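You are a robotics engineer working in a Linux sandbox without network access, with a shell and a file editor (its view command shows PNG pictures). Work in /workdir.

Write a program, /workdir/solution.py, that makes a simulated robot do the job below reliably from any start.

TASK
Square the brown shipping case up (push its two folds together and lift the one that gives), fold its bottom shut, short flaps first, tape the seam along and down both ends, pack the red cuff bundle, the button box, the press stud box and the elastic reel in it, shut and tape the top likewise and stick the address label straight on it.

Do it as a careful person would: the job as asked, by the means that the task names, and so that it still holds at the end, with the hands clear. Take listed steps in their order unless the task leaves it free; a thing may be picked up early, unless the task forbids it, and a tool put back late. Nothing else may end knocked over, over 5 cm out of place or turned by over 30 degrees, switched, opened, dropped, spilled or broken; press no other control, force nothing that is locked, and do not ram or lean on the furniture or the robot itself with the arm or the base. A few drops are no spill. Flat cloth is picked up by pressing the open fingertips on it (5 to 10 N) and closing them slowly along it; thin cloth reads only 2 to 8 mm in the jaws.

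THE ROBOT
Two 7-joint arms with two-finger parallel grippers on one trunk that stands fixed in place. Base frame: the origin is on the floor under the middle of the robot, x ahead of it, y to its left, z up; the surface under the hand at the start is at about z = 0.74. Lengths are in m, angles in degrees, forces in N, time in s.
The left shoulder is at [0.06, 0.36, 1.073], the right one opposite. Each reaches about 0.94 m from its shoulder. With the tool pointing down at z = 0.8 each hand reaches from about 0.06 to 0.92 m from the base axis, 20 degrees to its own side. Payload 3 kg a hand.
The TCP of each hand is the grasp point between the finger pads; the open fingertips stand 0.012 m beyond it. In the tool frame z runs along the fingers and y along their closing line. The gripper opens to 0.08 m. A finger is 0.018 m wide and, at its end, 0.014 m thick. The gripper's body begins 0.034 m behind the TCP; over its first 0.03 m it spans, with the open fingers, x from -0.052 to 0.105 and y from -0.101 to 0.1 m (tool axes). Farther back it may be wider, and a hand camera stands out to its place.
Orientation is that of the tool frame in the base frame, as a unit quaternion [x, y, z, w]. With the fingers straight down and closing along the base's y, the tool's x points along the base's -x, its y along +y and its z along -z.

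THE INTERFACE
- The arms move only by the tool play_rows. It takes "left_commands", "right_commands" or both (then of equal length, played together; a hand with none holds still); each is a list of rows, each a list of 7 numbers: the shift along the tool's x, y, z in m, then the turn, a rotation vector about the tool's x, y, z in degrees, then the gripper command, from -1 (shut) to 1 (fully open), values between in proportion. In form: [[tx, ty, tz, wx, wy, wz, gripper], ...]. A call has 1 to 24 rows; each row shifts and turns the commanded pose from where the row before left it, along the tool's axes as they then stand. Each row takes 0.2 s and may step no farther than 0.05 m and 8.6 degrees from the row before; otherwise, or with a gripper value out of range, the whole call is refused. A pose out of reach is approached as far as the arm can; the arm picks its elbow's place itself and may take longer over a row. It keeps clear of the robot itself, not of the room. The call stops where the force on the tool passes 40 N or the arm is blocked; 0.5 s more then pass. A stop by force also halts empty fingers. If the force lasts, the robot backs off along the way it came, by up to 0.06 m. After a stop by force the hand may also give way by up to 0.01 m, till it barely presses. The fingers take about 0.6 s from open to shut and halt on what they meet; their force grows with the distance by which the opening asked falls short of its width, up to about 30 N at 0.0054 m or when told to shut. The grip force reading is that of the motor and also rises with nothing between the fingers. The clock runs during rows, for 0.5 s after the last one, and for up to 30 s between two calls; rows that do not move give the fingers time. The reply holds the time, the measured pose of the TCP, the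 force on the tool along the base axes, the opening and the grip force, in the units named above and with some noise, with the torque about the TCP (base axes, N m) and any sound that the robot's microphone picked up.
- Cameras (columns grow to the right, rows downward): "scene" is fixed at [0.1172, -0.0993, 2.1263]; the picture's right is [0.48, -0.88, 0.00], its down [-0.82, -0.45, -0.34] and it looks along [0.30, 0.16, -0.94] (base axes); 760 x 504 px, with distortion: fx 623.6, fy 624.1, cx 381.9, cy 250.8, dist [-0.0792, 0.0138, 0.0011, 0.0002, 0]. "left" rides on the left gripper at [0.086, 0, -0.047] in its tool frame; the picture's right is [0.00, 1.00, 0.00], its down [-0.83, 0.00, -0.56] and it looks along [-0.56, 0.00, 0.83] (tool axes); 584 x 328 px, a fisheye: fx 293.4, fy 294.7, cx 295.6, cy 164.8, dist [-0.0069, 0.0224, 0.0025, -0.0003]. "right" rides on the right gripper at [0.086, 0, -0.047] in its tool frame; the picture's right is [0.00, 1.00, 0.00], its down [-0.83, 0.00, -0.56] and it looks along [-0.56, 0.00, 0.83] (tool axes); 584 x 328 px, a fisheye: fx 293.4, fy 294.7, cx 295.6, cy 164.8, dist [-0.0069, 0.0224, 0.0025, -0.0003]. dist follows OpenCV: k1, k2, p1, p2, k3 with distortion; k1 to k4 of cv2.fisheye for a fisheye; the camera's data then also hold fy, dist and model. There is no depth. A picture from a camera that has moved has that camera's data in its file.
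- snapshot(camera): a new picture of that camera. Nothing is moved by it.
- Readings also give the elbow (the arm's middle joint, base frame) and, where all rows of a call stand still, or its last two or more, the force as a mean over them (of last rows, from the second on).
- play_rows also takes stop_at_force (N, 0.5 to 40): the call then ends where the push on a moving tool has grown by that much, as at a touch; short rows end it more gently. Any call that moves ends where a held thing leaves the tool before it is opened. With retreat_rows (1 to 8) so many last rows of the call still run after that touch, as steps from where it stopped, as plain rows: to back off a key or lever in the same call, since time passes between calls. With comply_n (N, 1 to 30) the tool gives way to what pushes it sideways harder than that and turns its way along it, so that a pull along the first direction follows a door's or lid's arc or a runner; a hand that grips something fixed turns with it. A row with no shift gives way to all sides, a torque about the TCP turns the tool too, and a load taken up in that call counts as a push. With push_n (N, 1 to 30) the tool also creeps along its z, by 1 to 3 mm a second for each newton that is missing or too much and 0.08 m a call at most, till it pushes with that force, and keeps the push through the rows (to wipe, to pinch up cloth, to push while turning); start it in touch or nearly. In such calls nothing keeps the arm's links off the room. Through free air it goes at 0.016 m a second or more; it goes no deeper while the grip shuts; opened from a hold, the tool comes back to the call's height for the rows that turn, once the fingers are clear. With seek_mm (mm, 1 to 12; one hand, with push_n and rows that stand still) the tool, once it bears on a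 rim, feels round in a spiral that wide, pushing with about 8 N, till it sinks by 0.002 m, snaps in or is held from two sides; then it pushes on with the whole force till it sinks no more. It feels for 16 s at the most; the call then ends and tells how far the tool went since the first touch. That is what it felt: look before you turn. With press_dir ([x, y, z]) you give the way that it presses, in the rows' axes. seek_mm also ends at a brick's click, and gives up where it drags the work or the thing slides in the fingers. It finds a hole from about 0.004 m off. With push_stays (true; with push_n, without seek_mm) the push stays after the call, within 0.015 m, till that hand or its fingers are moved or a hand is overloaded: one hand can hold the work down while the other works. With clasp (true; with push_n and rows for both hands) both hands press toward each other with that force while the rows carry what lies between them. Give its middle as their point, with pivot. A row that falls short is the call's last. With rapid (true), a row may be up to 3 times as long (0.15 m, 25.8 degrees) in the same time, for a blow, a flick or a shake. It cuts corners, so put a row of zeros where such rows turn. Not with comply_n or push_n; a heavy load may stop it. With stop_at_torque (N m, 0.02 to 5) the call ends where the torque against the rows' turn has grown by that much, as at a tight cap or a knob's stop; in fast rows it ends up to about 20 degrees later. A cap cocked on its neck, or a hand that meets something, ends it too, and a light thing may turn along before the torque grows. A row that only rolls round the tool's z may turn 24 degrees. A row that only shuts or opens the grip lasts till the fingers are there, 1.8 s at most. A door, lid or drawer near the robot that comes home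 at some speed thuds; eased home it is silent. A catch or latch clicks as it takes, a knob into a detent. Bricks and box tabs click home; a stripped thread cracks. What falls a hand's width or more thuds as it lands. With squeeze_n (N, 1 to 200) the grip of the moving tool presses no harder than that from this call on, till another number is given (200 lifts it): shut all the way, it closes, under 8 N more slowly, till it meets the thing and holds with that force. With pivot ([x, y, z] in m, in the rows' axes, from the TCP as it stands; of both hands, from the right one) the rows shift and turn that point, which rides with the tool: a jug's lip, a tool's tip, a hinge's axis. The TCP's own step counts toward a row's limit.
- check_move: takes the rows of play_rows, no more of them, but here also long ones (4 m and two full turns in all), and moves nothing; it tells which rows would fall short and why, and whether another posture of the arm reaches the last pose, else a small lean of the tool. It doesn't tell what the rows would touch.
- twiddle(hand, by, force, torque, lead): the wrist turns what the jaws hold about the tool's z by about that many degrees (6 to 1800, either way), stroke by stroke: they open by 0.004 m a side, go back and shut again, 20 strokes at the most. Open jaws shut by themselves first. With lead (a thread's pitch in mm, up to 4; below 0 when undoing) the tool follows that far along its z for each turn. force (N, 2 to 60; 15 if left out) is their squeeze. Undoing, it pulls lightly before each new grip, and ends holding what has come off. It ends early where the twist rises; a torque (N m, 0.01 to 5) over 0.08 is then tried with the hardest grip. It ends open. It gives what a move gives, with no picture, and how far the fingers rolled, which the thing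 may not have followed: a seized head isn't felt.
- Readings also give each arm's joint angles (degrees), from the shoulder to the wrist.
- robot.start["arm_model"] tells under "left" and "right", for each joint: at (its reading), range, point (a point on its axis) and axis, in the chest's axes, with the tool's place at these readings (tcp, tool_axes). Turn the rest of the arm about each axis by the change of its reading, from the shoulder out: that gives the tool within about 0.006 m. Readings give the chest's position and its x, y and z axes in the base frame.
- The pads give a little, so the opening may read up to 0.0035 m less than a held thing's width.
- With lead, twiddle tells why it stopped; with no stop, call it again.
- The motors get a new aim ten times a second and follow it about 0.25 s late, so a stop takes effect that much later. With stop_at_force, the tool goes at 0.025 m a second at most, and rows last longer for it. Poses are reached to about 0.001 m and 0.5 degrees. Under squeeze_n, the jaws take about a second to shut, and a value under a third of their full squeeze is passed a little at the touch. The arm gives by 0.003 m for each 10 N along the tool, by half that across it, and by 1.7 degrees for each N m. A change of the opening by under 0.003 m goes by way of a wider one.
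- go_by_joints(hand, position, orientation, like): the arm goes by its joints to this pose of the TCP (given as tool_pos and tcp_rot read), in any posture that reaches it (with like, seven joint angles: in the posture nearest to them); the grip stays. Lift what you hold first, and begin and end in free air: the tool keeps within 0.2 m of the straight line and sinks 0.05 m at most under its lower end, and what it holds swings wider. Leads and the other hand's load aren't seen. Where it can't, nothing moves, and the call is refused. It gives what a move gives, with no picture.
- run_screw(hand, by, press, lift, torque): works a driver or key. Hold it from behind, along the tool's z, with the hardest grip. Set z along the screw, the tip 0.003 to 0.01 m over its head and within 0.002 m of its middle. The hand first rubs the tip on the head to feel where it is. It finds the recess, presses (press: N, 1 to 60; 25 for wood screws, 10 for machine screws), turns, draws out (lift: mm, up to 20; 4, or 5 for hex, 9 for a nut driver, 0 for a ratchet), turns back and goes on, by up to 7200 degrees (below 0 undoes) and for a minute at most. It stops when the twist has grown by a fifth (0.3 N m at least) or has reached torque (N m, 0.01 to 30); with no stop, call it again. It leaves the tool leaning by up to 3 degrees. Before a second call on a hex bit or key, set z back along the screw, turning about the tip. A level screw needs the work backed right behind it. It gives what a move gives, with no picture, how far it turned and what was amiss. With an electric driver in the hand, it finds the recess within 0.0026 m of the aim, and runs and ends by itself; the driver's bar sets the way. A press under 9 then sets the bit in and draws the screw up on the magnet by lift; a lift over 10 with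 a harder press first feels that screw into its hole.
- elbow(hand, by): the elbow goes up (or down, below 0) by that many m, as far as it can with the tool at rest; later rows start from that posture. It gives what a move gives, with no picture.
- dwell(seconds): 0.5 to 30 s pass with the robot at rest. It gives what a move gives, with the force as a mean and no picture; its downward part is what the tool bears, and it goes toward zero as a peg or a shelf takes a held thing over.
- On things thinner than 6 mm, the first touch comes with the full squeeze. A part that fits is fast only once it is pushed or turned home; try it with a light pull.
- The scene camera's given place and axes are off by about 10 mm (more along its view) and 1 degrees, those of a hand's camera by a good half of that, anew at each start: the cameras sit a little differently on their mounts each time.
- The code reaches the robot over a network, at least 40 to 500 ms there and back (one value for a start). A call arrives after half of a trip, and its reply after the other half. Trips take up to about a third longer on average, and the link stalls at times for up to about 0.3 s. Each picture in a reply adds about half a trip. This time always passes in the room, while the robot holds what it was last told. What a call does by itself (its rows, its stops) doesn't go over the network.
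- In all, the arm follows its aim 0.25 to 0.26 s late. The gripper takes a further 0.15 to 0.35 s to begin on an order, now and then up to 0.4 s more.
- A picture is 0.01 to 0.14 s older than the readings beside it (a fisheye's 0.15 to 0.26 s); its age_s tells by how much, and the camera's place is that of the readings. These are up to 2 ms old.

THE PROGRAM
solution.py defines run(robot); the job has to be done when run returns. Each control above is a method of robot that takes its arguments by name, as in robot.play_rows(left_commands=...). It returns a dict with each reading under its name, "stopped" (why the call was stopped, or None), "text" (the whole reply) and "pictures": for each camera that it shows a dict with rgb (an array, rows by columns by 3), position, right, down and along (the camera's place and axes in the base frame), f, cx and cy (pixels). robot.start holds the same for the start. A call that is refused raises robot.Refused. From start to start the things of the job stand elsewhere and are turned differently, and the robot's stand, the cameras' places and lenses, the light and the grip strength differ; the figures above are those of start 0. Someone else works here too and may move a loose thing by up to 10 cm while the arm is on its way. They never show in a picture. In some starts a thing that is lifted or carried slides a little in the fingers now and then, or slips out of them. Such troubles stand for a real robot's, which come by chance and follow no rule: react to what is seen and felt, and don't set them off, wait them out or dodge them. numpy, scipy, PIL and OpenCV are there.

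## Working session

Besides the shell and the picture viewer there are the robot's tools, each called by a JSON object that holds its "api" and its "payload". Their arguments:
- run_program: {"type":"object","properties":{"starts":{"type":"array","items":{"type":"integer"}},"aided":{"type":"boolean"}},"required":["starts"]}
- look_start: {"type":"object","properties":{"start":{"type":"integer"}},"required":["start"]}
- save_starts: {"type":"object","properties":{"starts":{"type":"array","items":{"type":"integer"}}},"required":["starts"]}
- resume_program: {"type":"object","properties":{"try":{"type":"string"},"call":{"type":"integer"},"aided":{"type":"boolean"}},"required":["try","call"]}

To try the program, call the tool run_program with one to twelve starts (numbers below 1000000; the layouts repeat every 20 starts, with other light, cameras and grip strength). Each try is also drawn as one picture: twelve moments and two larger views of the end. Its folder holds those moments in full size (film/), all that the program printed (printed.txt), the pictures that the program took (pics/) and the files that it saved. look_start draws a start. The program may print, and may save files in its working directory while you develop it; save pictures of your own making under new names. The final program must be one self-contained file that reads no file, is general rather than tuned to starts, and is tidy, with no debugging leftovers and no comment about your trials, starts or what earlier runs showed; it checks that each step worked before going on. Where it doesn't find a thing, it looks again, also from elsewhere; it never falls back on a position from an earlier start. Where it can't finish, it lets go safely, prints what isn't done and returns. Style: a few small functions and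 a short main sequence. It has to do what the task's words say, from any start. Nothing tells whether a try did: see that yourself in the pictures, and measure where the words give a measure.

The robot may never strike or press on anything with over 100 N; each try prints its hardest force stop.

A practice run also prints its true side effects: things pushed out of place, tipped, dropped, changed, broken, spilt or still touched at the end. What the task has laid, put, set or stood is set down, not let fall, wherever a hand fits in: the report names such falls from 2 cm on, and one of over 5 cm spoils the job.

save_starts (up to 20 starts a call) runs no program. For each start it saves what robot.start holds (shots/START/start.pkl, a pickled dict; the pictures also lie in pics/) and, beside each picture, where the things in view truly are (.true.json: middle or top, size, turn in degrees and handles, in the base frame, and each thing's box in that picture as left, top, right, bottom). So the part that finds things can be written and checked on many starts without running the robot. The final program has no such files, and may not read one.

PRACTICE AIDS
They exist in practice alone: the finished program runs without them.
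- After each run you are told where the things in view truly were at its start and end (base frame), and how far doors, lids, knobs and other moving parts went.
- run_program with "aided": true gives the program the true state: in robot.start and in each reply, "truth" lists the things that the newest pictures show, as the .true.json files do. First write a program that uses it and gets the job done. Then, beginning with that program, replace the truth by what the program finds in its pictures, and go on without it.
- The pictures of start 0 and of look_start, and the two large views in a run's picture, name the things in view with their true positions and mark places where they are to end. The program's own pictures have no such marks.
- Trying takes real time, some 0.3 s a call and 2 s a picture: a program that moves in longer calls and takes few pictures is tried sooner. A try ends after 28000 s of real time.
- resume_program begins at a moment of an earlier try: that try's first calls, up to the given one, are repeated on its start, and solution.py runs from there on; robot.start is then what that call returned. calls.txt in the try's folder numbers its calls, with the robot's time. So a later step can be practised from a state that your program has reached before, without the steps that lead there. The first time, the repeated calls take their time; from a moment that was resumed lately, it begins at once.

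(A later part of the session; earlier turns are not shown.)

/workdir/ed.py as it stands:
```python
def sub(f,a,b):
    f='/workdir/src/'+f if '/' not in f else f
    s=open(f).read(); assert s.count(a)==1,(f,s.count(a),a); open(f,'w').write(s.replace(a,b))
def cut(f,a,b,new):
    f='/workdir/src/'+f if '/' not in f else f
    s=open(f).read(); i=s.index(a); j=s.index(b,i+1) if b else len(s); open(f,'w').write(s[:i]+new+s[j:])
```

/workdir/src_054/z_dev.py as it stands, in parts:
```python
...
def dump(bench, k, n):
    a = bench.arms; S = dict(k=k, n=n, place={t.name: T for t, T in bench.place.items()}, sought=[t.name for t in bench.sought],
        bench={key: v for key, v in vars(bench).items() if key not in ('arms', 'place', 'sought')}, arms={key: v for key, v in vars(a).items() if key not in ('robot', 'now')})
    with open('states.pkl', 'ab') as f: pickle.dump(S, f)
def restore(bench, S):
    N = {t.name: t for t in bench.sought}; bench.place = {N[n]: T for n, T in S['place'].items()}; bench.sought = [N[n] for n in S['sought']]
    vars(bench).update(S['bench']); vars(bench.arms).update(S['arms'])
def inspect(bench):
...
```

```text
    with open('states.pkl', 'ab') as f: pickle.dump(S, f)
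                                        ~~~~~~~~~~~^^^^^^
_pickle.PicklingError: Can't pickle <class '<run_path>.Thing'>: import of module '<run_path>' failed

start 133: the program ran to its end; ended at 680 s after 373 calls; force stops 0; side effects: none; picture: runs/055_start133/film.png
truly, at the start (base frame, m): brown shipping case middle [0.603, -0.003, 0.742], turned -72.0 degrees; red cuff bundle middle [0.703, 0.307, 0.762], turned -95.0 degrees; brown shipping case inside top [0.56, -0.017, 0.818], turned -72.0 degrees; button box middle [0.576, 0.323, 0.762], turned -11.0 degrees; press stud box middle [0.565, 0.238, 0.764], turned -3.0 degrees; elastic reel middle [0.699, 0.22, 0.766], turned -97.0 degrees; address label middle [0.916, -0.2, 0.815], turned -56.0 degrees; grey trims tray middle [0.64, 0.272, 0.748], turned -97.0 degrees; brown shipping case back bottom flap middle [0.564, -0.173, 0.751], turned to 0.0 degrees (shut 90.0, open 0.0); brown shipping case back wall middle [0.648, -0.146, 0.751], turned to 178.0 degrees (shut 90.0, open 0.0); brown shipping case front bottom flap middle [0.518, -0.03, 0.742], turned to 0.0 degrees (shut 90.0, open 0.0); brown shipping case left bottom flap middle [0.511, 0.004, 0.748], turned to 0.0 degrees (shut 90.0, open 0.0); brown shipping case left wall middle [0.592, 0.03, 0.748], turned to 2.0 degrees (shut 90.0, open 0.0); brown shipping case back top flap middle [0.733, -0.119, 0.751], turned to 0.0 degrees (shut 90.0, open 0.0); brown shipping case left top flap middle [0.673, 0.056, 0.748], turned to 0.0 degrees (shut 90.0, open 0.0); red tape gun middle [0.676, -0.349, 0.769], turned 9.0 degrees
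truly, at the end (base frame, m): brown shipping case middle [0.616, 0.141, 0.866], turned -179.0 degrees; red cuff bundle middle [0.703, 0.307, 0.762], turned -95.0 degrees; brown shipping case inside top [0.616, 0.064, 0.911], turned -179.0 degrees; button box middle [0.576, 0.323, 0.762], turned -11.0 degrees; press stud box middle [0.565, 0.238, 0.764], turned -3.0 degrees; elastic reel middle [0.699, 0.22, 0.766], turned -97.0 degrees; address label middle [0.916, -0.2, 0.815], turned -56.0 degrees; red tape gun middle [0.667, -0.543, 0.786], turned -10.0 degrees
truly, parts that move: brown shipping case back bottom flap turns from 90 (shut) to 0 (open) degrees: 0 at the start, -102.6 to 90.3 on the way, 90.1 at the end; brown shipping case back wall turns from 90 (shut) to 0 (open) degrees: 178 at the start, 45 to 178 on the way, 90.1 at the end; brown shipping case front bottom flap turns from 90 (shut) to 0 (open) degrees: 0 at the start, -104.4 to 90.3 on the way, 90.3 at the end; brown shipping case left bottom flap turns from 90 (shut) to 0 (open) degrees: 0 at the start, 0 to 138.9 on the way, 90 at the end; brown shipping case left wall turns from 90 (shut) to 0 (open) degrees: 2 at the start, 2 to 135 on the way, 89.9 at the end; brown shipping case back top flap turns from 90 (shut) to 0 (open) degrees: 0 at the start, -1.1 to 1.4 on the way, 0.3 at the end; brown shipping case left top flap turns from 90 (shut) to 0 (open) degrees: 0 at the start, -1.8 to 0 on the way, -1.1 at the end; brown shipping case front top flap turns from 90 (shut) to 0 (open) degrees: 0 at the start, -0.2 to 2.6 on the way, 1.5 at the end
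Trying to tape the bottom: stopped in row 7 (right hand): the held thing left the tool; the commanded pose is now the measured one
Trying to tape the bottom: I cannot find the tape gun
Trying to tape the bottom: the tape gun is not where I saw it
Trying to tape the bottom: the tape gun is not where I saw it
Trying to tape the bottom: the tape gun is not where I saw it
Not done: tape the bottom, turn the case over, open the top, pack the red cuff bundle, pack the button box, pack the press stud box, pack the elastic reel, fold the top shut, tape the top, stick the address label on

start 125: the program crashed; ended at 810 s after 379 calls; force stops 0; side effects: none; picture: runs/055_start125/film.png
truly, at the start (base frame, m): brown shipping case middle [0.459, -0.061, 0.742], turned -95.0 degrees; red cuff bundle middle [0.417, 0.316, 0.762], turned -4.0 degrees; brown shipping case inside top [0.414, -0.058, 0.818], turned -95.0 degrees; button box middle [0.403, 0.189, 0.762], turned 80.0 degrees; press stud box middle [0.488, 0.18, 0.764], turned 88.0 degrees; elastic reel middle [0.503, 0.314, 0.766], turned -6.0 degrees; address label middle [0.744, -0.197, 0.815], turned -90.0 degrees; brown shipping case back top flap middle [0.535, -0.218, 0.751], turned to 0.0 degrees (shut 90.0, open 0.0); brown shipping case back wall middle [0.446, -0.211, 0.751], turned to 178.0 degrees (shut 90.0, open 0.0); brown shipping case front top flap middle [0.547, -0.068, 0.742], turned to 0.0 degrees (shut 90.0, open 0.0); brown shipping case left top flap middle [0.546, -0.033, 0.748], turned to 0.0 degrees (shut 90.0, open 0.0); grey trims tray middle [0.453, 0.254, 0.748], turned -6.0 degrees; label feeder middle [0.77, -0.197, 0.777], turned -90.0 degrees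; shipping case leaflet middle [0.774, 0.164, 0.873], turned -82.0 degrees; brown shipping case left wall middle [0.461, -0.026, 0.748], turned to 2.0 degrees (shut 90.0, open 0.0); red tape gun middle [0.535, -0.403, 0.769], turned -6.0 degrees
truly, at the end (base frame, m): brown shipping case middle [0.471, -0.161, 0.792], turned 160.0 degrees; red cuff bundle middle [0.568, -0.1, 0.765], turned 162.0 degrees; button box middle [0.403, 0.189, 0.762], turned 80.0 degrees; press stud box middle [0.488, 0.18, 0.764], turned 88.0 degrees; elastic reel middle [0.503, 0.314, 0.766], turned -6.0 degrees; address label middle [0.744, -0.197, 0.815], turned -90.0 degrees; brown shipping case left top flap middle [0.635, -0.138, 0.855], turned to -65.1 degrees (shut 90.0, open 0.0); brown shipping case back top flap middle [0.535, 0.018, 0.854], turned to -72.7 degrees (shut 90.0, open 0.0); brown shipping case front top flap middle [0.459, -0.195, 0.856], turned to -70.4 degrees (shut 90.0, open 0.0); brown shipping case left wall middle [0.602, -0.126, 0.792], turned to 89.7 degrees (shut 90.0, open 0.0); brown shipping case back wall middle [0.522, -0.016, 0.792], turned to 90.3 degrees (shut 90.0, open 0.0); brown shipping case left bottom flap middle [0.566, -0.113, 0.745], turned to 89.7 degrees (shut 90.0, open 0.0); brown shipping case back bottom flap middle [0.509, -0.052, 0.742], turned to 90.0 degrees (shut 90.0, open 0.0); brown shipping case right top flap middle [0.359, -0.039, 0.855], turned to -64.9 degrees (shut 90.0, open 0.0); brown shipping case right wall middle [0.391, -0.05, 0.792], turned to 89.7 degrees (shut 90.0, open 0.0); brown shipping case right bottom flap middle [0.427, -0.063, 0.745], turned to 89.7 degrees (shut 90.0, open 0.0)
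truly, parts that move: brown shipping case back top flap turns from 90 (shut) to 0 (open) degrees: 0 at the start, -121.2 to 1.5 on the way, -72.7 at the end; brown shipping case back wall turns from 90 (shut) to 0 (open) degrees: 178 at the start, 45 to 178 on the way, 90.3 at the end; brown shipping case front top flap turns from 90 (shut) to 0 (open) degrees: 0 at the start, -117.8 to 4 on the way, -70.4 at the end; brown shipping case left top flap turns from 90 (shut) to 0 (open) degrees: 0 at the start, -111.9 to 0 on the way, -65.1 at the end; brown shipping case left wall turns from 90 (shut) to 0 (open) degrees: 2 at the start, 2 to 135 on the way, 89.7 at the end; brown shipping case back bottom flap turns from 90 (shut) to 0 (open) degrees: 0 at the start, -103.4 to 90.3 on the way, 90 at the end; brown shipping case front bottom flap turns from 90 (shut) to 0 (open) degrees: 0 at the start, -106.1 to 90.3 on the way, 90 at the end; brown shipping case left bottom flap turns from 90 (shut) to 0 (open) degrees: 0 at the start, 0 to 142.8 on the way, 89.7 at the end
Trying to open the top: a flap slipped from under the fingers
Traceback (most recent call last):
  File "solution.py", line 1805, in run
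    real(robot)
    ~~~~^^^^^^^
  File "solution.py", line 1680, in run
    left = list(itertools.dropwhile(lambda step: attempt(bench, *step), STEPS))
  File "solution.py", line 1680, in <lambda>
    left = list(itertools.dropwhile(lambda step: attempt(bench, *step), STEPS))
                                                 ~~~~~~~^^^^^^^^^^^^^^
  File "solution.py", line 1793, in spy_attempt
    dump(bench, k, robot.n); log(f"#{k} {name} (call {robot.n}, t {robot.last['t']:.0f})")
    ~~~~^^^^^^^^^^^^^^^^^^^
  File "solution.py", line 1762, in dump
    with open('states.pkl', 'ab') as f: pickle.dump(S, f)
                                        ~~~~~~~~~~~^^^^^^
_pickle.PicklingError: Can't pickle <class '<run_path>.Thing'>: import of module '<run_path>' failed

start 127: the program ran to its end; ended at 1038 s after 470 calls; force stops 0; side effects: none; picture: runs/055_start127/film.png
truly, at the start (base frame, m): brown shipping case middle [0.504, -0.18, 0.742], turned -78.0 degrees; red cuff bundle middle [0.62, 0.133, 0.762], turned -101.0 degrees; brown shipping case inside top [0.461, -0.189, 0.818], turned -78.0 degrees; button box middle [0.495, 0.162, 0.762], turned -17.0 degrees; press stud box middle [0.476, 0.079, 0.764], turned -9.0 degrees; elastic reel middle [0.607, 0.048, 0.766], turned -103.0 degrees; address label middle [0.787, -0.35, 0.815], turned -97.0 degrees; brown shipping case back bottom flap middle [0.45, -0.345, 0.751], turned to 0.0 degrees (shut 90.0, open 0.0); brown shipping case front bottom flap middle [0.418, -0.199, 0.742], turned to 0.0 degrees (shut 90.0, open 0.0); brown shipping case back wall middle [0.536, -0.326, 0.751], turned to 178.0 degrees (shut 90.0, open 0.0); brown shipping case left bottom flap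 middle [0.414, -0.164, 0.748], turned to 0.0 degrees (shut 90.0, open 0.0); brown shipping case left wall middle [0.497, -0.145, 0.748], turned to 2.0 degrees (shut 90.0, open 0.0); brown shipping case back top flap middle [0.623, -0.307, 0.751], turned to 0.0 degrees (shut 90.0, open 0.0); brown shipping case front top flap middle [0.591, -0.161, 0.742], turned to 0.0 degrees (shut 90.0, open 0.0); brown shipping case left top flap middle [0.58, -0.127, 0.748], turned to 0.0 degrees (shut 90.0, open 0.0); grey trims tray middle [0.554, 0.106, 0.748], turned -103.0 degrees
truly, at the end (base frame, m): brown shipping case middle [0.475, -0.272, 0.792], turned 146.0 degrees; red cuff bundle middle [0.592, 0.122, 0.762], turned -101.0 degrees; brown shipping case inside top [0.518, -0.209, 0.748], turned 146.0 degrees; button box middle [0.495, 0.162, 0.762], turned -17.0 degrees; press stud box middle [0.476, 0.079, 0.764], turned -9.0 degrees; elastic reel middle [0.609, 0.047, 0.766], turned -103.0 degrees; address label middle [0.787, -0.35, 0.815], turned -97.0 degrees; brown shipping case front top flap middle [0.454, -0.302, 0.857], turned to -69.3 degrees (shut 90.0, open 0.0); brown shipping case left top flap middle [0.638, -0.291, 0.857], turned to -62.6 degrees (shut 90.0, open 0.0); red tape gun middle [0.607, -0.556, 0.769], turned 12.0 degrees
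truly, parts that move: brown shipping case back bottom flap turns from 90 (shut) to 0 (open) degrees: 0 at the start, -102.6 to 90.3 on the way, 90 at the end; brown shipping case front bottom flap turns from 90 (shut) to 0 (open) degrees: 0 at the start, -105.7 to 90.3 on the way, 90 at the end; brown shipping case back wall turns from 90 (shut) to 0 (open) degrees: 178 at the start, 46.2 to 178 on the way, 90.3 at the end; brown shipping case left bottom flap turns from 90 (shut) to 0 (open) degrees: 0 at the start, 0 to 140.1 on the way, 89.7 at the end; brown shipping case left wall turns from 90 (shut) to 0 (open) degrees: 2 at the start, 2 to 133.8 on the way, 89.7 at the end; brown shipping case back top flap turns from 90 (shut) to 0 (open) degrees: 0 at the start, -116.7 to 1.3 on the way, -69.8 at the end; brown shipping case front top flap turns from 90 (shut) to 0 (open) degrees: 0 at the start, -115.9 to 2.7 on the way, -69.3 at the end; brown shipping case left top flap turns from 90 (shut) to 0 (open) degrees: 0 at the start, -110.8 to 0 on the way, -62.6 at the end
Trying to pack the red cuff bundle: the fingers came down on something
Trying to pack the red cuff bundle: the fingers came down on something
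Trying to pack the red cuff bundle: the fingers came down on something
Trying to pack the red cuff bundle: the fingers came down on something
Trying to pack the red cuff bundle: the fingers came down on something
Not done: pack the red cuff bundle, pack the button box, pack the press stud box, pack the elastic reel, fold the top shut, tape the top, stick the address label on

start 137: the program crashed; ended at 781 s after 338 calls; force stops 0; side effects: none; picture: runs/055_start137/film.png
truly, at the start (base frame, m): brown shipping case middle [0.414, 0.015, 0.742], turned -87.0 degrees; red cuff bundle middle [0.425, 0.416, 0.762], turned -11.0 degrees; brown shipping case inside top [0.37, 0.013, 0.818], turned -87.0 degrees; button box middle [0.396, 0.291, 0.762], turned 73.0 degrees; press stud box middle [0.479, 0.272, 0.764], turned 81.0 degrees; elastic reel middle [0.51, 0.403, 0.766], turned -13.0 degrees; address label middle [0.746, -0.107, 0.815], turned -119.0 degrees; grey trims tray middle [0.453, 0.35, 0.748], turned -13.0 degrees; brown shipping case back wall middle [0.421, -0.135, 0.751], turned to 178.0 degrees (shut 90.0, open 0.0); brown shipping case left wall middle [0.413, 0.05, 0.748], turned to 2.0 degrees (shut 90.0, open 0.0); brown shipping case front bottom flap middle [0.326, 0.01, 0.742], turned to 0.0 degrees (shut 90.0, open 0.0); brown shipping case left bottom flap middle [0.328, 0.046, 0.748], turned to 0.0 degrees (shut 90.0, open 0.0); brown shipping case back bottom flap middle [0.333, -0.139, 0.751], turned to 0.0 degrees (shut 90.0, open 0.0); brown shipping case left top flap middle [0.498, 0.054, 0.748], turned to 0.0 degrees (shut 90.0, open 0.0); brown shipping case front top flap middle [0.503,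 0.019, 0.742], turned to 0.0 degrees (shut 90.0, open 0.0); brown shipping case back top flap middle [0.51, -0.131, 0.751], turned to 0.0 degrees (shut 90.0, open 0.0)
truly, at the end (base frame, m): brown shipping case middle [0.589, -0.038, 0.792], turned -120.0 degrees; red cuff bundle middle [0.542, 0.065, 0.765], turned -121.0 degrees; brown shipping case inside top [0.522, 0.0, 0.748], turned -120.0 degrees; button box middle [0.396, 0.291, 0.762], turned 73.0 degrees; press stud box middle [0.479, 0.272, 0.764], turned 81.0 degrees; elastic reel middle [0.51, 0.403, 0.766], turned -13.0 degrees; address label middle [0.746, -0.107, 0.815], turned -119.0 degrees; brown shipping case left top flap middle [0.594, 0.127, 0.857], turned to -62.4 degrees (shut 90.0, open 0.0); brown shipping case back top flap middle [0.424, 0.056, 0.856], turned to -69.6 degrees (shut 90.0, open 0.0); brown shipping case front top flap middle [0.62, -0.055, 0.857], turned to -68.9 degrees (shut 90.0, open 0.0); brown shipping case left wall middle [0.577, 0.097, 0.792], turned to 89.9 degrees (shut 90.0, open 0.0); brown shipping case back wall middle [0.455, 0.038, 0.792], turned to 90.1 degrees (shut 90.0, open 0.0); brown shipping case left bottom flap middle [0.559, 0.064, 0.745], turned to 89.7 degrees (shut 90.0, open 0.0); brown shipping case back bottom flap middle [0.489, 0.019, 0.742], turned to 90.0 degrees (shut 90.0, open 0.0); brown shipping case right top flap middle [0.451, -0.127, 0.857], turned to -62.2 degrees (shut 90.0, open 0.0); brown shipping case front bottom flap middle [0.556, -0.019, 0.742], turned to 90.0 degrees (shut 90.0, open 0.0)
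truly, parts that move: brown shipping case back wall turns from 90 (shut) to 0 (open) degrees: 178 at the start, 45 to 178 on the way, 90.1 at the end; brown shipping case left wall turns from 90 (shut) to 0 (open) degrees: 2 at the start, 2 to 135 on the way, 89.9 at the end; brown shipping case front bottom flap turns from 90 (shut) to 0 (open) degrees: 0 at the start, -105.9 to 90.3 on the way, 90 at the end; brown shipping case left bottom flap turns from 90 (shut) to 0 (open) degrees: 0 at the start, 0 to 139.1 on the way, 89.7 at the end; brown shipping case back bottom flap turns from 90 (shut) to 0 (open) degrees: 0 at the start, -103 to 90.3 on the way, 90 at the end; brown shipping case left top flap turns from 90 (shut) to 0 (open) degrees: 0 at the start, -110.8 to 0 on the way, -62.4 at the end; brown shipping case front top flap turns from 90 (shut) to 0 (open) degrees: 0 at the start, -115.4 to 5.9 on the way, -68.9 at the end; brown shipping case back top flap turns from 90 (shut) to 0 (open) degrees: 0 at the start, -116.4 to 1.3 on the way, -69.6 at the end
Traceback (most recent call last):
  File "solution.py", line 1805, in run
    real(robot)
    ~~~~^^^^^^^
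  File "solution.py", line 1680, in run
    left = list(itertools.dropwhile(lambda step: attempt(bench, *step), STEPS))
  File "solution.py", line 1680, in <lambda>
    left = list(itertools.dropwhile(lambda step: attempt(bench, *step), STEPS))
                                                 ~~~~~~~^^^^^^^^^^^^^^
  File "solution.py", line 1793, in spy_attempt
    dump(bench, k, robot.n); log(f"#{k} {name} (call {robot.n}, t {robot.last['t']:.0f})")
    ~~~~^^^^^^^^^^^^^^^^^^^
  File "solution.py", line 1762, in dump
    with open('states.pkl', 'ab') as f: pickle.dump(S, f)
                                        ~~~~~~~~~~~^^^^^^
_pickle.PicklingError: Can't pickle <class '<run_path>.Thing'>: import of module '<run_path>' failed

start 135: the program crashed; ended at 706 s after 305 calls; force stops 0; side effects: none; picture: runs/055_start135/film.png
truly, at the start (base frame, m): brown shipping case middle [0.522, 0.045, 0.742], turned -101.0 degrees; red cuff bundle middle [0.519, 0.424, 0.762], turned 75.0 degrees; brown shipping case inside top [0.478, 0.054, 0.818], turned -101.0 degrees; button box middle [0.642, 0.388, 0.762], turned 159.0 degrees; press stud box middle [0.666, 0.469, 0.764], turned 167.0 degrees; elastic reel middle [0.537, 0.509, 0.766], turned 73.0 degrees; address label middle [0.853, -0.194, 0.815], turned -78.0 degrees; brown shipping case back wall middle [0.494, -0.102, 0.751], turned to 178.0 degrees (shut 90.0, open 0.0); brown shipping case back bottom flap middle [0.407, -0.085, 0.751], turned to 0.0 degrees (shut 90.0, open 0.0); brown shipping case back top flap middle [0.581, -0.119, 0.751], turned to 0.0 degrees (shut 90.0, open 0.0); brown shipping case front bottom flap middle [0.435, 0.062, 0.742], turned to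 0.0 degrees (shut 90.0, open 0.0); brown shipping case left wall middle [0.529, 0.08, 0.748], turned to 2.0 degrees (shut 90.0, open 0.0); grey trims tray middle [0.587, 0.448, 0.748], turned 73.0 degrees; brown shipping case left bottom flap middle [0.445, 0.096, 0.748], turned to 0.0 degrees (shut 90.0, open 0.0); brown shipping case front top flap middle [0.609, 0.029, 0.742], turned to 0.0 degrees (shut 90.0, open 0.0); brown shipping case left top flap middle [0.612, 0.064, 0.748], turned to 0.0 degrees (shut 90.0, open 0.0)
truly, at the end (base frame, m): brown shipping case middle [0.498, 0.136, 0.792], turned 15.0 degrees; red cuff bundle middle [0.584, 0.094, 0.765], turned 12.0 degrees; brown shipping case inside top [0.518, 0.061, 0.748], turned 15.0 degrees; button box middle [0.642, 0.388, 0.762], turned 159.0 degrees; press stud box middle [0.666, 0.469, 0.764], turned 167.0 degrees; elastic reel middle [0.537, 0.509, 0.766], turned 73.0 degrees; address label middle [0.853, -0.194, 0.815], turned -78.0 degrees; brown shipping case right top flap middle [0.659, 0.099, 0.857], turned to -62.7 degrees (shut 90.0, open 0.0); brown shipping case front top flap middle [0.489, 0.17, 0.857], turned to -68.6 degrees (shut 90.0, open 0.0); brown shipping case back top flap middle [0.547, -0.048, 0.856], turned to -70.2 degrees (shut 90.0, open 0.0); brown shipping case right wall middle [0.626, 0.09, 0.792], turned to 89.8 degrees (shut 90.0, open 0.0); brown shipping case back wall middle [0.538, -0.013, 0.792], turned to 90.2 degrees (shut 90.0, open 0.0); brown shipping case right bottom flap middle [0.589, 0.08, 0.746], turned to 89.8 degrees (shut 90.0, open 0.0); brown shipping case front bottom flap middle [0.508, 0.099, 0.742], turned to 90.1 degrees (shut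 90.0, open 0.0); brown shipping case left top flap middle [0.377, 0.024, 0.857], turned to -62.5 degrees (shut 90.0, open 0.0); brown shipping case back bottom flap middle [0.528, 0.024, 0.742], turned to 90.0 degrees (shut 90.0, open 0.0)
truly, parts that move: brown shipping case back wall turns from 90 (shut) to 0 (open) degrees: 178 at the start, 45 to 178 on the way, 90.2 at the end; brown shipping case back bottom flap turns from 90 (shut) to 0 (open) degrees: 0 at the start, -102.4 to 90.3 on the way, 90 at the end; brown shipping case back top flap turns from 90 (shut) to 0 (open) degrees: 0 at the start, -117.5 to 1.3 on the way, -70.2 at the end; brown shipping case front bottom flap turns from 90 (shut) to 0 (open) degrees: 0 at the start, -105.3 to 90.3 on the way, 90.1 at the end; brown shipping case left wall turns from 90 (shut) to 0 (open) degrees: 2 at the start, 2 to 135 on the way, 89.8 at the end; brown shipping case left bottom flap turns from 90 (shut) to 0 (open) degrees: 0 at the start, 0 to 140.4 on the way, 89.8 at the end; brown shipping case front top flap turns from 90 (shut) to 0 (open) degrees: 0 at the start, -114.9 to 4.6 on the way, -68.6 at the end; brown shipping case left top flap turns from 90 (shut) to 0 (open) degrees: 0 at the start, -111.1 to 0 on the way, -62.5 at the end
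Traceback (most recent call last):
  File "solution.py", line 1805, in run
    real(robot)
    ~~~~^^^^^^^
  File "solution.py", line 1680, in run
    left = list(itertools.dropwhile(lambda step: attempt(bench, *step), STEPS))
  File "solution.py", line 1680, in <lambda>
    left = list(itertools.dropwhile(lambda step: attempt(bench, *step), STEPS))
                                                 ~~~~~~~^^^^^^^^^^^^^^
  File "solution.py", line 1793, in spy_attempt
    dump(bench, k, robot.n); log(f"#{k} {name} (call {robot.n}, t {robot.last['t']:.0f})")
    ~~~~^^^^^^^^^^^^^^^^^^^
  File "solution.py", line 1762, in dump
    with open('states.pkl', 'ab') as f: pickle.dump(S, f)
                                        ~~~~~~~~~~~^^^^^^
_pickle.PicklingError: Can't pickle <class '<run_path>.Thing'>: import of module '<run_path>' failed
```

```bash
cd /workdir && python - <<'E'
from ed import *
sub('z_dev.py', "if key not in ('arms', 'place', 'sought')}", "if key not in ('arms', 'place', 'sought', 'packed')}, packed={t.name: T for t, T in bench.packed.items()}")
sub('z_dev.py', "    vars(bench).update(S['bench'])", "    bench.packed = {N[n]: T for n, T in S.get('packed', {}).items()}\n    vars(bench).update(S['bench'])")
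E
sed -n '/#3/,$p' runs/055_start133/log.txt | cut -c1-220; grep -n "left the tool" runs/055_start133/trace.txt | cut -c1-60
```

```text
#3 tape the bottom (call 157, t 348)
  refit tray tint 0.89 [ 0.0001 -0.0007  0.    ]
  refit tape gun tint 0.95 [ 0.0008  0.0001 -0.    ]
  best of 490: [   0.614     0.0615 -180.    ] 6 cpu 3
    fit measure [ 0.61  -0.029 47.    88.812] 0.94
    edges [90. 84. 84. 45. 48.] 0.61
    edges [90. 84. 85. 45. 48.] 0.61
  case [ 0.6082 -0.0271 46.    ] skew 90 flaps 84 46 moved 0  | 
    fit measure [   0.613    0.062 -179.875   89.562] 0.96
    edges [90. 85. 84. 46. 44.] 0.65
    edges [90. 84. 84. 46. 44.] 0.65
  case [   0.615     0.0613 -180.    ] skew 90 flaps 84 45 moved 1  | 
  refit tape gun tint 1.00 [-0.0002  0.0021  0.25  ]
  refit tape gun tint 0.96 [ 0.0009  0.0009 -0.25  ]
    roll [ 0.     6.    -0.05  -0.002] 0 [] call 205
    roll [ 0.     6.    -0.05  -0.002] 1.5 ['rip'] call 206
    roll [ 0.     6.    -0.05  -0.002] 2.5 [] call 207
    roll [ 0.     6.    -0.01  -0.002] 5.5 ['rip'] call 208
    roll [ 0.     6.    -0.01   0.004]  [] call 209
    roll [90.     7.    -0.1    0.006]  [] call 210
    roll [90.     7.    -0.04  -0.009]  ['rip', 'rip'] call 217
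    roll [90.     7.     0.102 -0.009]  ['rip', 'rip', 'rip', 'rip', 'rip'] call 227
    roll [90.     7.     0.104 -0.   ]  [] call 228
    roll [180.     82.      0.015   0.007]  [] call 230
    roll [180.     82.      0.054  -0.009]  ['rip'] call 239
    roll [180.     82.      0.06   -0.009]  [] call 240
    roll [180.     82.      0.066  -0.009]  [] call 241
    roll [180.     50.      0.066  -0.008]  [] call 242
    roll [180.     43.      0.066  -0.009]  [] call 243
    roll [180.     42.2     0.066  -0.012]  ['snap'] call 244
    roll [180.     42.      0.05    0.025]  [] call 245
TROUBLE Trying to tape the bottom: stopped in row 7 (right hand): the held thing left the tool; the commanded pose is now the measured one ['tape:1402', 'tape_seam:1433', 'put_gun_back:1391', 'go:483', 'move:479'] call 2
    fit measure [   0.614    0.063 -179.375   89.938] 0.96
    edges [90. 90. 90. 90. 90.] 0.45
    edges [90. 90. 90. 90. 90.] 0.45
  case [   0.6156    0.0636 -179.375 ] skew 90 flaps 90 90 moved 2  | 
TROUBLE Trying to tape the bottom: I cannot find the tape gun ['survey:941', 'check:26'] call 287
    fit measure [   0.615    0.062 -179.375   90.5  ] 0.96
    edges [90. 90. 90. 90. 90.] 0.45
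    edges [90. 90. 90. 90. 90.] 0.45
  case [   0.6151    0.0633 -179.5   ] skew 90 flaps 90 90 moved 1  | 
  refit tape gun tint -0.25 [ -0.0293  -0.0267 -16.    ]
TROUBLE Trying to tape the bottom: the tape gun is not where I saw it ['tape:1404', 'take_gun:1371', 'confirm:968', 'check:26'] call 313
    fit measure [   0.614    0.062 -179.5     89.562] 0.96
    edges [90. 90. 90. 90. 90.] 0.45
    edges [90. 90. 90. 90. 90.] 0.45
  case [   0.6169    0.0636 -179.5   ] skew 90 flaps 90 90 moved 2  | 
  refit tape gun tint -0.25 [ -0.0303  -0.0214 -12.75  ]
TROUBLE Trying to tape the bottom: the tape gun is not where I saw it ['tape:1404', 'take_gun:1371', 'confirm:968', 'check:26'] call 341
    fit measure [   0.614    0.063 -179.25    89.75 ] 0.96
    edges [90. 90. 90. 90. 90.] 0.46
    edges [90. 90. 90. 90. 90.] 0.46
  case [   0.6161    0.0634 -179.5   ] skew 90 flaps 90 90 moved 1  | 
  refit tape gun tint -0.29 [-0.031  -0.0167 -8.    ]
TROUBLE Trying to tape the bottom: the tape gun is not where I saw it ['tape:1404', 'take_gun:1371', 'confirm:968', 'check:26'] call 369
SAID Not done: tape the bottom, turn the case over, open the top, pack the red cuff bundle, pack the button box, pack the press stud box, pack the elastic reel, fold the top shut, tape the top, stick the address label on
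end 372 679.6 grip 0.0 0.0
331:250 516s put_gun_back:1391<tape_seam:1433 r [ 0.631 -0.3
332:TROUBLE Trying to tape the bottom: stopped in row 7 (rig
```

View /workdir/runs/055_start133/film.png

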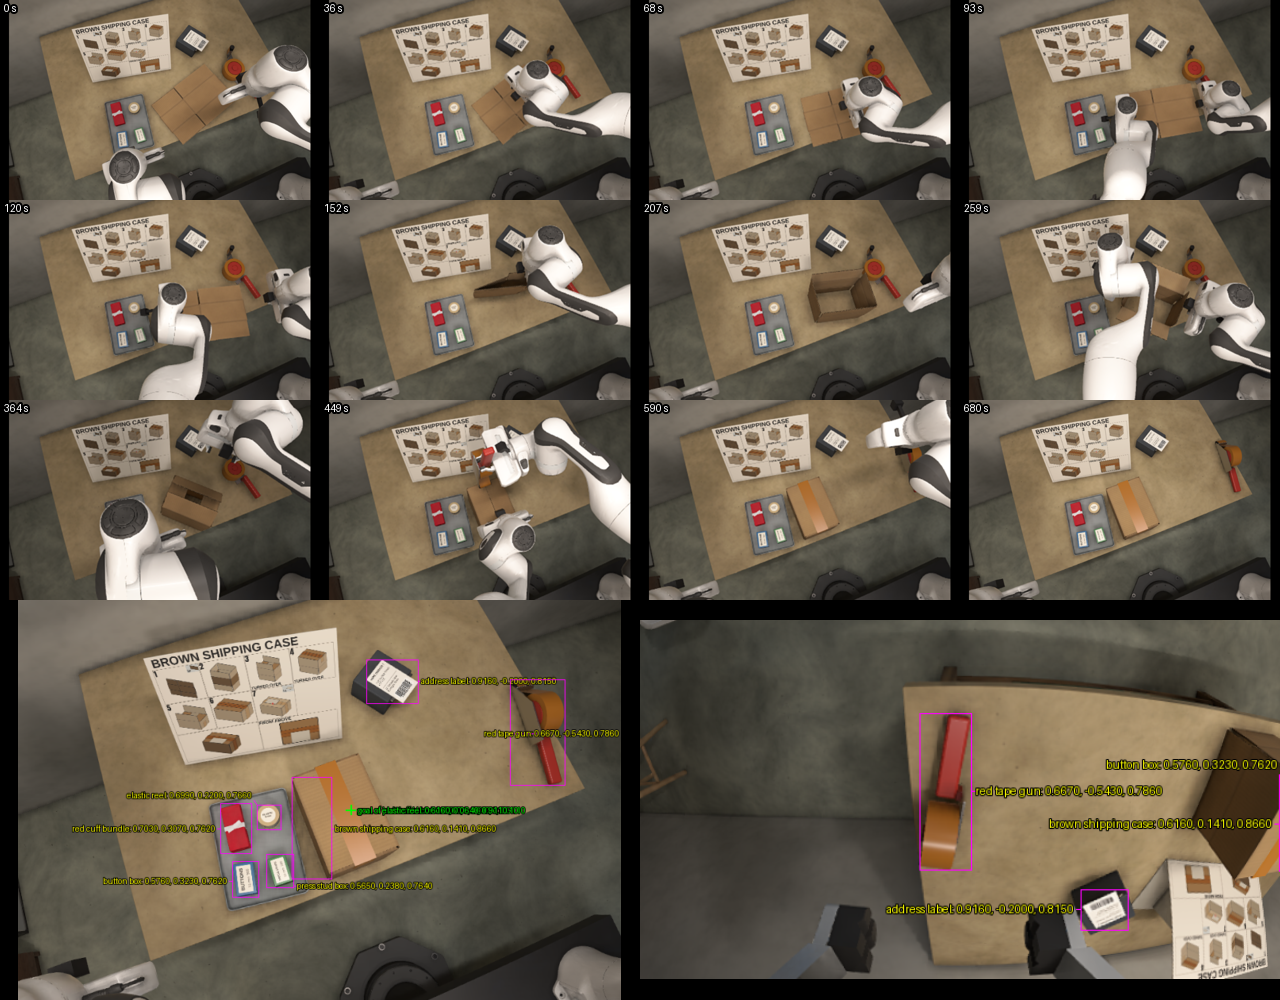

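```bash
cd /workdir && ./show 055_start133 188 253 190; grep -h "left the tool" runs/0*/trace.txt | grep -v TROUBLE | cut -c1-150; grep -l "left the tool" runs/0*/trace.txt
```

```text
188 snap right ['confirm:967'] 
189 399s take_gun:1374 r [ .633 -.371 .768] F[ .5 -.1 .3] T.01 g.0525 m53
190 400s take_gun:1375 r [ .632 -.372 .76 ] F[-.6 .2 .4] T.04 g.0525 m53
191 402s jaws:490 r [ .632 -.372 .76 ] F[ .5 -.6 -.6] T.12 g.0218 m53
192 405s jaws:490 r [ .632 -.372 .76 ] F[-.2 -.7 -.8] T.02 g.0259 m53
193 406s take_gun:1379 r [ .633 -.371 .756] F[ .6 -1. -1.1] T.04 g.0259 m54
194 408s jaws:490 r [ .633 -.371 .756] F[ .9 -.3 -.4] T.23 g.0219 m54
195 410s take_gun:1381 r [ .633 -.371 .787] F[ 1.1 .3 -5.5] T.31 g.0219 m52
196 413s take_gun:1382 r [ .632 -.371 1.203] F[ .9 .1 -4.5] T.31 g.0219 m66
197 419s tape_seam:1425 r [.778 .057 1.213] F[-.3 .3 -3.2] T.15 g.0219 m18
198 421s tape_seam:1425 r [.774 .075 1.065] F[-.2 -.1 -3.5] T.14 g.0219 m30
199 424s by_joints:533 l [.546 .061 1.11 ] F[ .8 . -.7] T.02 g.08 m50
200 425s hold:1460 l [.547 .062 .992] F[ . -.8 .8] T.03 g.08 m42
201 426s wait:501 l [.547 .062 .992] F[.7 .9 .1] T.02 g.08 m42 r [.774 .075 1.064] F[ .4 . -3.5] T.14 g.0219 m30
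202 430s press:511 l [.546 .061 .935] F[-.4 -.3 12.2] T.06 g.0794 m41
203 431s press:517 l [.546 .061 .933] F[ .8 -.2 13.8] T.09 g.0788 m41
204 432s press:517 l [.546 .061 .933] F[-.4 .6 18.7] T.17 g.0788 m41
205 434s roll:1450<<genexpr>:1469 r [.752 .074 1.065] F[ 2.1 .4 -4.3] T.48 g.0219 m37
206 435s roll:1450<<genexpr>:1469 r [.752 .074 1.065] F[ 5.7 -.4 -4.4] T.79 g.0219 m37 heard: rip
207 435s roll:1450 r [.752 .074 1.066] F[ 6. -.5 -3.5] T1.01 g.0222 m37
208 438s roll:1450 r [.753 .074 1.106] F[ 5.3 -.1 -4.2] T1.09 g.023 m36 heard: rip
209 439s roll:1450 r [.757 .075 1.106] F[ .2 . -5.2] T.12 g.0224 m34
210 441s roll:1450 r [.724 .074 1.134] F[ .2 .1 -4.3] T.10 g.0224 m44
211 442s wait:501 l [.546 .061 .933] F[ .3 .1 17.8] T.15 g.0789 m41 r [.724 .074 1.134] F[-.8 . -3.8] T.16 g.0224 m44
212 444s press:511 r [.724 .074 1.128] F[ . . -4.3] T.15 g.0224 m44
213 445s press:517 r [.724 .075 1.125] F[-.1 -.4 -3.3] T.13 g.0224 m44
214 446s press:517 r [.724 .075 1.122] F[-.6 . -4.5] T.13 g.0224 m44
215 448s press:517 r [.724 .075 1.122] F[. .4 2.9] T.09 g.0224 m44 heard: rip
216 449s press:517 r [.724 .075 1.122] F[ . -.2 5.1] T.21 g.0224 m44
217 452s roll:1450 r [.664 .074 1.122] F[ .7 -.5 4.6] T.10 g.0224 m60 heard: rip, rip
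218 454s change_hold:1477 l [.545 .062 .954] F[ . -.8 -.6] T.07 g.0801 m41
219 458s change_hold:1479 l [.615 .132 .993] F[ .6 -.1 -.2] T.03 g.0801 m54
220 459s hold:1460 l [.616 .131 .948] F[ .2 -.3 .9] T.04 g.0801 m54
221 460s wait:501 l [.616 .132 .948] F[ .7 .4 -.9] T.03 g.0801 m54 r [.664 .075 1.122] F[ . -.2 5.6] T.18 g.0224 m59
222 462s press:511 l [.616 .131 .934] F[ 1.2 -.6 3.3] T.10 g.08 m54
223 463s press:517 l [.616 .131 .934] F[-1.8 .8 8.5] T.17 g.08 m54
224 464s press:517 l [.616 .131 .934] F[-.6 -1.4 15. ] T.28 g.08 m54
225 466s press:517 l [.616 .131 .934] F[-.8 -.6 17. ] T.32 g.08 m54
226 471s roll:1450 r [.545 .073 1.122] F[ .6 -1.2 6.4] T.13 g.0224 m54 heard: rip, rip, rip, rip
227 473s roll:1450 r [.521 .074 1.122] F[ 1.3 -.4 6. ] T.19 g.0224 m50 heard: rip
228 474s roll:1450 r [.519 .074 1.127] F[ .3 . -4.3] T.14 g.0224 m49
229 479s roll:1450 r [.343 .074 1.064] F[ .6 .3 -3.7] T.31 g.0224 m22
230 482s roll:1450 r [.295 .072 .962] F[ .8 -.8 -4.2] T.30 g.0224 m16
231 484s wait:501 l [.616 .132 .934] F[ .1 -1.3 17.1] T.26 g.0801 m54 r [.295 .073 .963] F[ .2 -.6 -4.1] T.32 g.0224 m16
232 485s press:511 r [.3 .074 .963] F[ . -.7 -4.3] T.29 g.0224 m17
233 486s press:517 r [.302 .074 .963] F[-.7 -.1 -4.2] T.31 g.0224 m17
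234 488s press:517 r [.304 .074 .964] F[ .1 -.1 -4.3] T.32 g.0224 m17
235 489s press:517 r [.307 .074 .964] F[ .3 .7 -4.1] T.34 g.0224 m17
236 490s press:517 r [.308 .074 .964] F[-3.7 -.5 -4.1] T.45 g.0224 m17
237 492s press:517 r [.308 .074 .963] F[-4.4 . -4. ] T.52 g.0224 m18 heard: rip
238 493s press:517 r [.308 .074 .963] F[-5.4 -.8 -3.5] T.56 g.0224 m18
239 495s roll:1450 r [.309 .073 .924] F[-5.1 -.4 -3.8] T.54 g.0224 m19 heard: rip
240 496s roll:1450 r [.309 .074 .919] F[-6.1 .6 -4. ] T.57 g.0224 m19
241 497s roll:1450 r [.309 .074 .913] F[-5.2 . -2.9] T.52 g.0224 m19
242 500s roll:1450 r [.37 .074 1.004] F[ . .1 -3.8] T.33 g.0222 m25
243 502s roll:1450 r [.39 .074 1.017] F[-2.7 -.6 -3.8] T.63 g.0222 m28
244 503s roll:1450 r [.393 .074 1.019] F[-5.7 -.6 -2.7] T.86 g.0222 m28 heard: snap
245 504s roll:1450 r [.358 .074 1.036] F[-.5 -.1 -3.7] T.26 g.0222 m24
246 506s last_end:1511 r [.415 .073 1.21 ] F[-.1 . -3.7] T.19 g.0218 m38
247 508s rise:526 l [.615 .132 1.11 ] F[ .7 -.5 -.7] T.05 g.0801 m61
248 509s put_gun_back:1390 r [.415 .074 1.209] F[-.7 -.3 -4.6] T.22 g.0218 m38
249 514s put_gun_back:1391 r [ .632 -.373 1.035] F[ .2 .2 -3.7] T.30 g.0222 m52
250 516s put_gun_back:1391 r [ .631 -.374 .855] F[ .7 1.2 -2.6] T.07 g.0003 m47 heard: thud stopped in row 7 (right hand): the held thing left the tool; the commanded pose is now the measure
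251 517s let_go:1115 r [ .625 -.375 .905] F[-1. -.1 .1] T.03 g.0003 m46
252 519s rise:526 r [ .624 -.377 1.113] F[ .8 .2 -.2] T.03 g.0003 m57
253 520s by_joints:533 l [.615 .197 1.133] F[ .2 .4 -.8] T.04 g.0801 m66
538 1365s label:1457<<lambda>:1520 r [ 0.652 -0.206  0.833] F[0.5 0.5 0.4] T0.02 g0.0002 m3 stopped in row 7 (right hand): the held thing left the too
563 1421s label:1457<<lambda>:1520 r [ 0.648 -0.209  0.833] F[ 0.4 -0.7 -0.4] T0.02 g0.0 m4 stopped in row 7 (right hand): the held thing left the too
588 1476s label:1457<<lambda>:1520 r [ 0.649 -0.212  0.828] F[ 0.1  0.5 -0.2] T0.04 g0.0 m6 stopped in row 6 (right hand): the held thing left the too
236 515s tape:1306<<lambda>:1520 r [ 0.47  -0.471  0.946] F[-1.3  0.2  0.7] T0.05 g0.0001 m19 stopped in row 7 (right hand): the held thing left the t
691 1486s label:1457<<lambda>:1520 r [ 0.646 -0.294  0.833] F[-0.6  0.4  0.4] T0.05 g0.0 m0 stopped in row 7 (right hand): the held thing left the too
716 1532s label:1457<<lambda>:1520 r [ 0.666 -0.284  0.826] F[ 0.7 -0.7  0.3] T0.02 g0.0 m0 stopped in row 6 (right hand): the held thing left the too
741 1578s label:1457<<lambda>:1520 r [ 0.659 -0.287  0.833] F[ 0.1 -0.3 -1. ] T0.04 g0.0 m0 stopped in row 7 (right hand): the held thing left the too
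459 1090s rise:510<let_go:1040 l [0.511 0.06  1.   ] F[ 0.  -0.1  1.1] T0.02 g0.0798 m-0 r [0.583 0.035 1.066] F[1.2 0.1 0.4] T0.10 g0.0509 m69 left h
500 1104s label:1459<<lambda>:1520 r [ 0.628 -0.314  0.853] F[ 0.2 -0.5  0.8] T0.01 g0.0 m8 stopped in row 3 (right hand): the held thing left the too
509 1116s let_go:1039<recover:1496 r [ 0.735 -0.308  0.834] F[-0.3 -0.2  0.1] T0.01 g0.0 m33 stopped in row 1 (right hand): the held thing left the to
244 528s put_gun_back:1325<tape:1314 r [ 0.595 -0.385  0.814] F[ 0.9 -0.9  3.5] T0.15 g0.0 m41 stopped in row 6 (right hand): the held thing left the 
643 1369s let_go:1039<recover:1496 r [ 0.767 -0.239  0.834] F[ 0.3 -0.7  0.5] T0.05 g0.0002 m23 stopped in row 1 (right hand): the held thing left the
668 1415s label:1457<<lambda>:1520 r [ 0.766 -0.241  0.828] F[-0.2  0.1  1.5] T0.04 g0.0 m17 stopped in row 6 (right hand): the held thing left the to
493 1071s label:1459<<lambda>:1520 r [ 0.781 -0.207  0.851] F[-0.3 -0.3  0.4] T0.04 g0.0 m36 stopped in row 3 (right hand): the held thing left the to
337 742s pick:1497<pack:1520 l [0.6   0.338 0.972] F[ 0.5  0.7 -0.6] T0.06 g0.0 m68 stopped in row 8 (left hand): the held thing left the tool; the co
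166 405s take_gun:1343<tape_seam:1384 r [ 0.565 -0.586  0.959] F[-1.1  0.2  0.8] T0.10 g0.0 m45 stopped in row 8 (right hand): the held thing left the
178 428s take_gun:1343<tape_seam:1384 r [ 0.523 -0.562  0.961] F[0.1 0.6 1.4] T0.09 g0.0 m34 stopped in row 8 (right hand): the held thing left the to
415 950s pick:1497<pack:1520 l [0.7   0.257 0.925] F[-0.3  0.1  0.6] T0.09 g0.0 m42 stopped in row 7 (left hand): the held thing left the tool; the co
352 876s pick:1524<pack:1547 l [0.651 0.405 0.925] F[-1.1  0.3  1.8] T0.07 g0.0 m62 stopped in row 8 (left hand): the held thing left the tool; the co
250 516s put_gun_back:1391<tape_seam:1433 r [ 0.631 -0.374  0.855] F[ 0.7  1.2 -2.6] T0.07 g0.0003 m47 heard: thud stopped in row 7 (right hand): the 
runs/050_start62/trace.txt
runs/050_start64/trace.txt
runs/050_start65/trace.txt
runs/050_start70/trace.txt
runs/050_start71/trace.txt
runs/050_start72/trace.txt
runs/050_start75/trace.txt
runs/053_start82/trace.txt
runs/053_start87/trace.txt
runs/053_start98/trace.txt
runs/054_start103/trace.txt
runs/055_start133/trace.txt
```

```bash
cd /workdir && sed -n '/#6/,$p' runs/055_start127/log.txt | grep -v -E "edges|fit m" | cut -c1-170; n=$(grep "^#6" runs/055_start127/log.txt | sed 's/.*call \([0-9]*\).*/\1/'); ./show 055_start127 $n $((n+12)) 200; grep -E "pick:.*touch|snap left \['confirm" runs/055_start127/trace.txt | cut -c1-130
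```

```text
#6 pack the red cuff bundle (call 339, t 802)
  best of 2: 180 -7 cpu 0
  refit red cuff bundle tint 0.59 [-0.0005  0.0007  0.    ]
TROUBLE Trying to pack the red cuff bundle: the fingers came down on something ['pack:1560', 'pick:1535', 'check:26'] call 346
  case [  0.5179  -0.2082 -34.625 ] skew 89 flaps -60 -70 moved 0  | 
  best of 2: 180 -15 cpu 0
  refit red cuff bundle tint 0.58 [0.001  0.0006 0.25  ]
TROUBLE Trying to pack the red cuff bundle: the fingers came down on something ['pack:1560', 'pick:1535', 'check:26'] call 376
  case [  0.5179  -0.2077 -34.625 ] skew 89 flaps -60 -70 moved 1  | 
  best of 2: 180 -14 cpu 0
  refit red cuff bundle tint 0.58 [0.0013 0.0016 1.    ]
TROUBLE Trying to pack the red cuff bundle: the fingers came down on something ['pack:1560', 'pick:1535', 'check:26'] call 406
  case [  0.5174  -0.2077 -34.625 ] skew 90 flaps -60 -70 moved 0  | 
  best of 2: 180 -14 cpu 0
  refit red cuff bundle tint 0.58 [0.0013 0.001  1.75  ]
TROUBLE Trying to pack the red cuff bundle: the fingers came down on something ['pack:1560', 'pick:1535', 'check:26'] call 436
  case [  0.5174  -0.2077 -34.625 ] skew 90 flaps -61 -70 moved 0  | 
  best of 2: 180 -14 cpu 0
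  refit red cuff bundle tint 0.58 [0.001  0.0003 1.125 ]
TROUBLE Trying to pack the red cuff bundle: the fingers came down on something ['pack:1560', 'pick:1535', 'check:26'] call 466
SAID Not done: pack the red cuff bundle, pack the button box, pack the press stud box, pack the elastic reel, fold the top shut, tape the top, stick the address label on 
end 469 1037.8 grip 0.0 25.2
339 snap right ['find_case:988'] 
340 807s by_joints:533 r [ .45 -.52 1.14] F[ .3 -1. .4] T.02 g.0003 m40
341 809s by_joints:533 l [.611 .139 1.111] F[-.6 1.2 .2] T.02 g.0 m38
342 811s pick:1530 l [.621 .134 .856] F[.4 .6 .3] T.04 g.0664 m52
343 812s confirm:967 l [.62 .134 .855] F[-.2 -.2 -1.3] T.01 g.0664 m53
344 snap left ['confirm:967'] 
345 814s pick:1533 l [.62 .137 .81 ] F[-.1 -.4 -.1] T.01 g.0664 m53
346 816s pick:1535 l [.62 .136 .795] F[-.1 .6 1.3] T.02 g.0664 m52 touch@5
347 818s let_go:1115 l [.641 .132 .841] F[-.2 .4 -.2] T.01 g.0664 m46
348 820s rise:526 l [.612 .141 1.109] F[ .5 .4 -1.3] T.05 g.0664 m38
349 823s by_joints:533 r [ .518 -.343 1.11 ] F[ .1 -.7 . ] T.04 g.0003 m43
350 826s by_joints:533 l [ .518 -.073 1.11 ] F[-.5 .9 .6] T.04 g.0664 m65
351 827s find_case:988 l [ .518 -.073 1.11 ] F[ .4 .3 -.6] T.03 g.0664 m65 r [ .518 -.343 1.11 ] F[ .4 -1. -.6] T.02 g.0003 m43
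54 snap left ['confirm:967'] 
344 snap left ['confirm:967'] 
374 snap left ['confirm:967'] 
404 snap left ['confirm:967'] 
434 snap left ['confirm:967'] 
464 snap left ['confirm:967'] 
```

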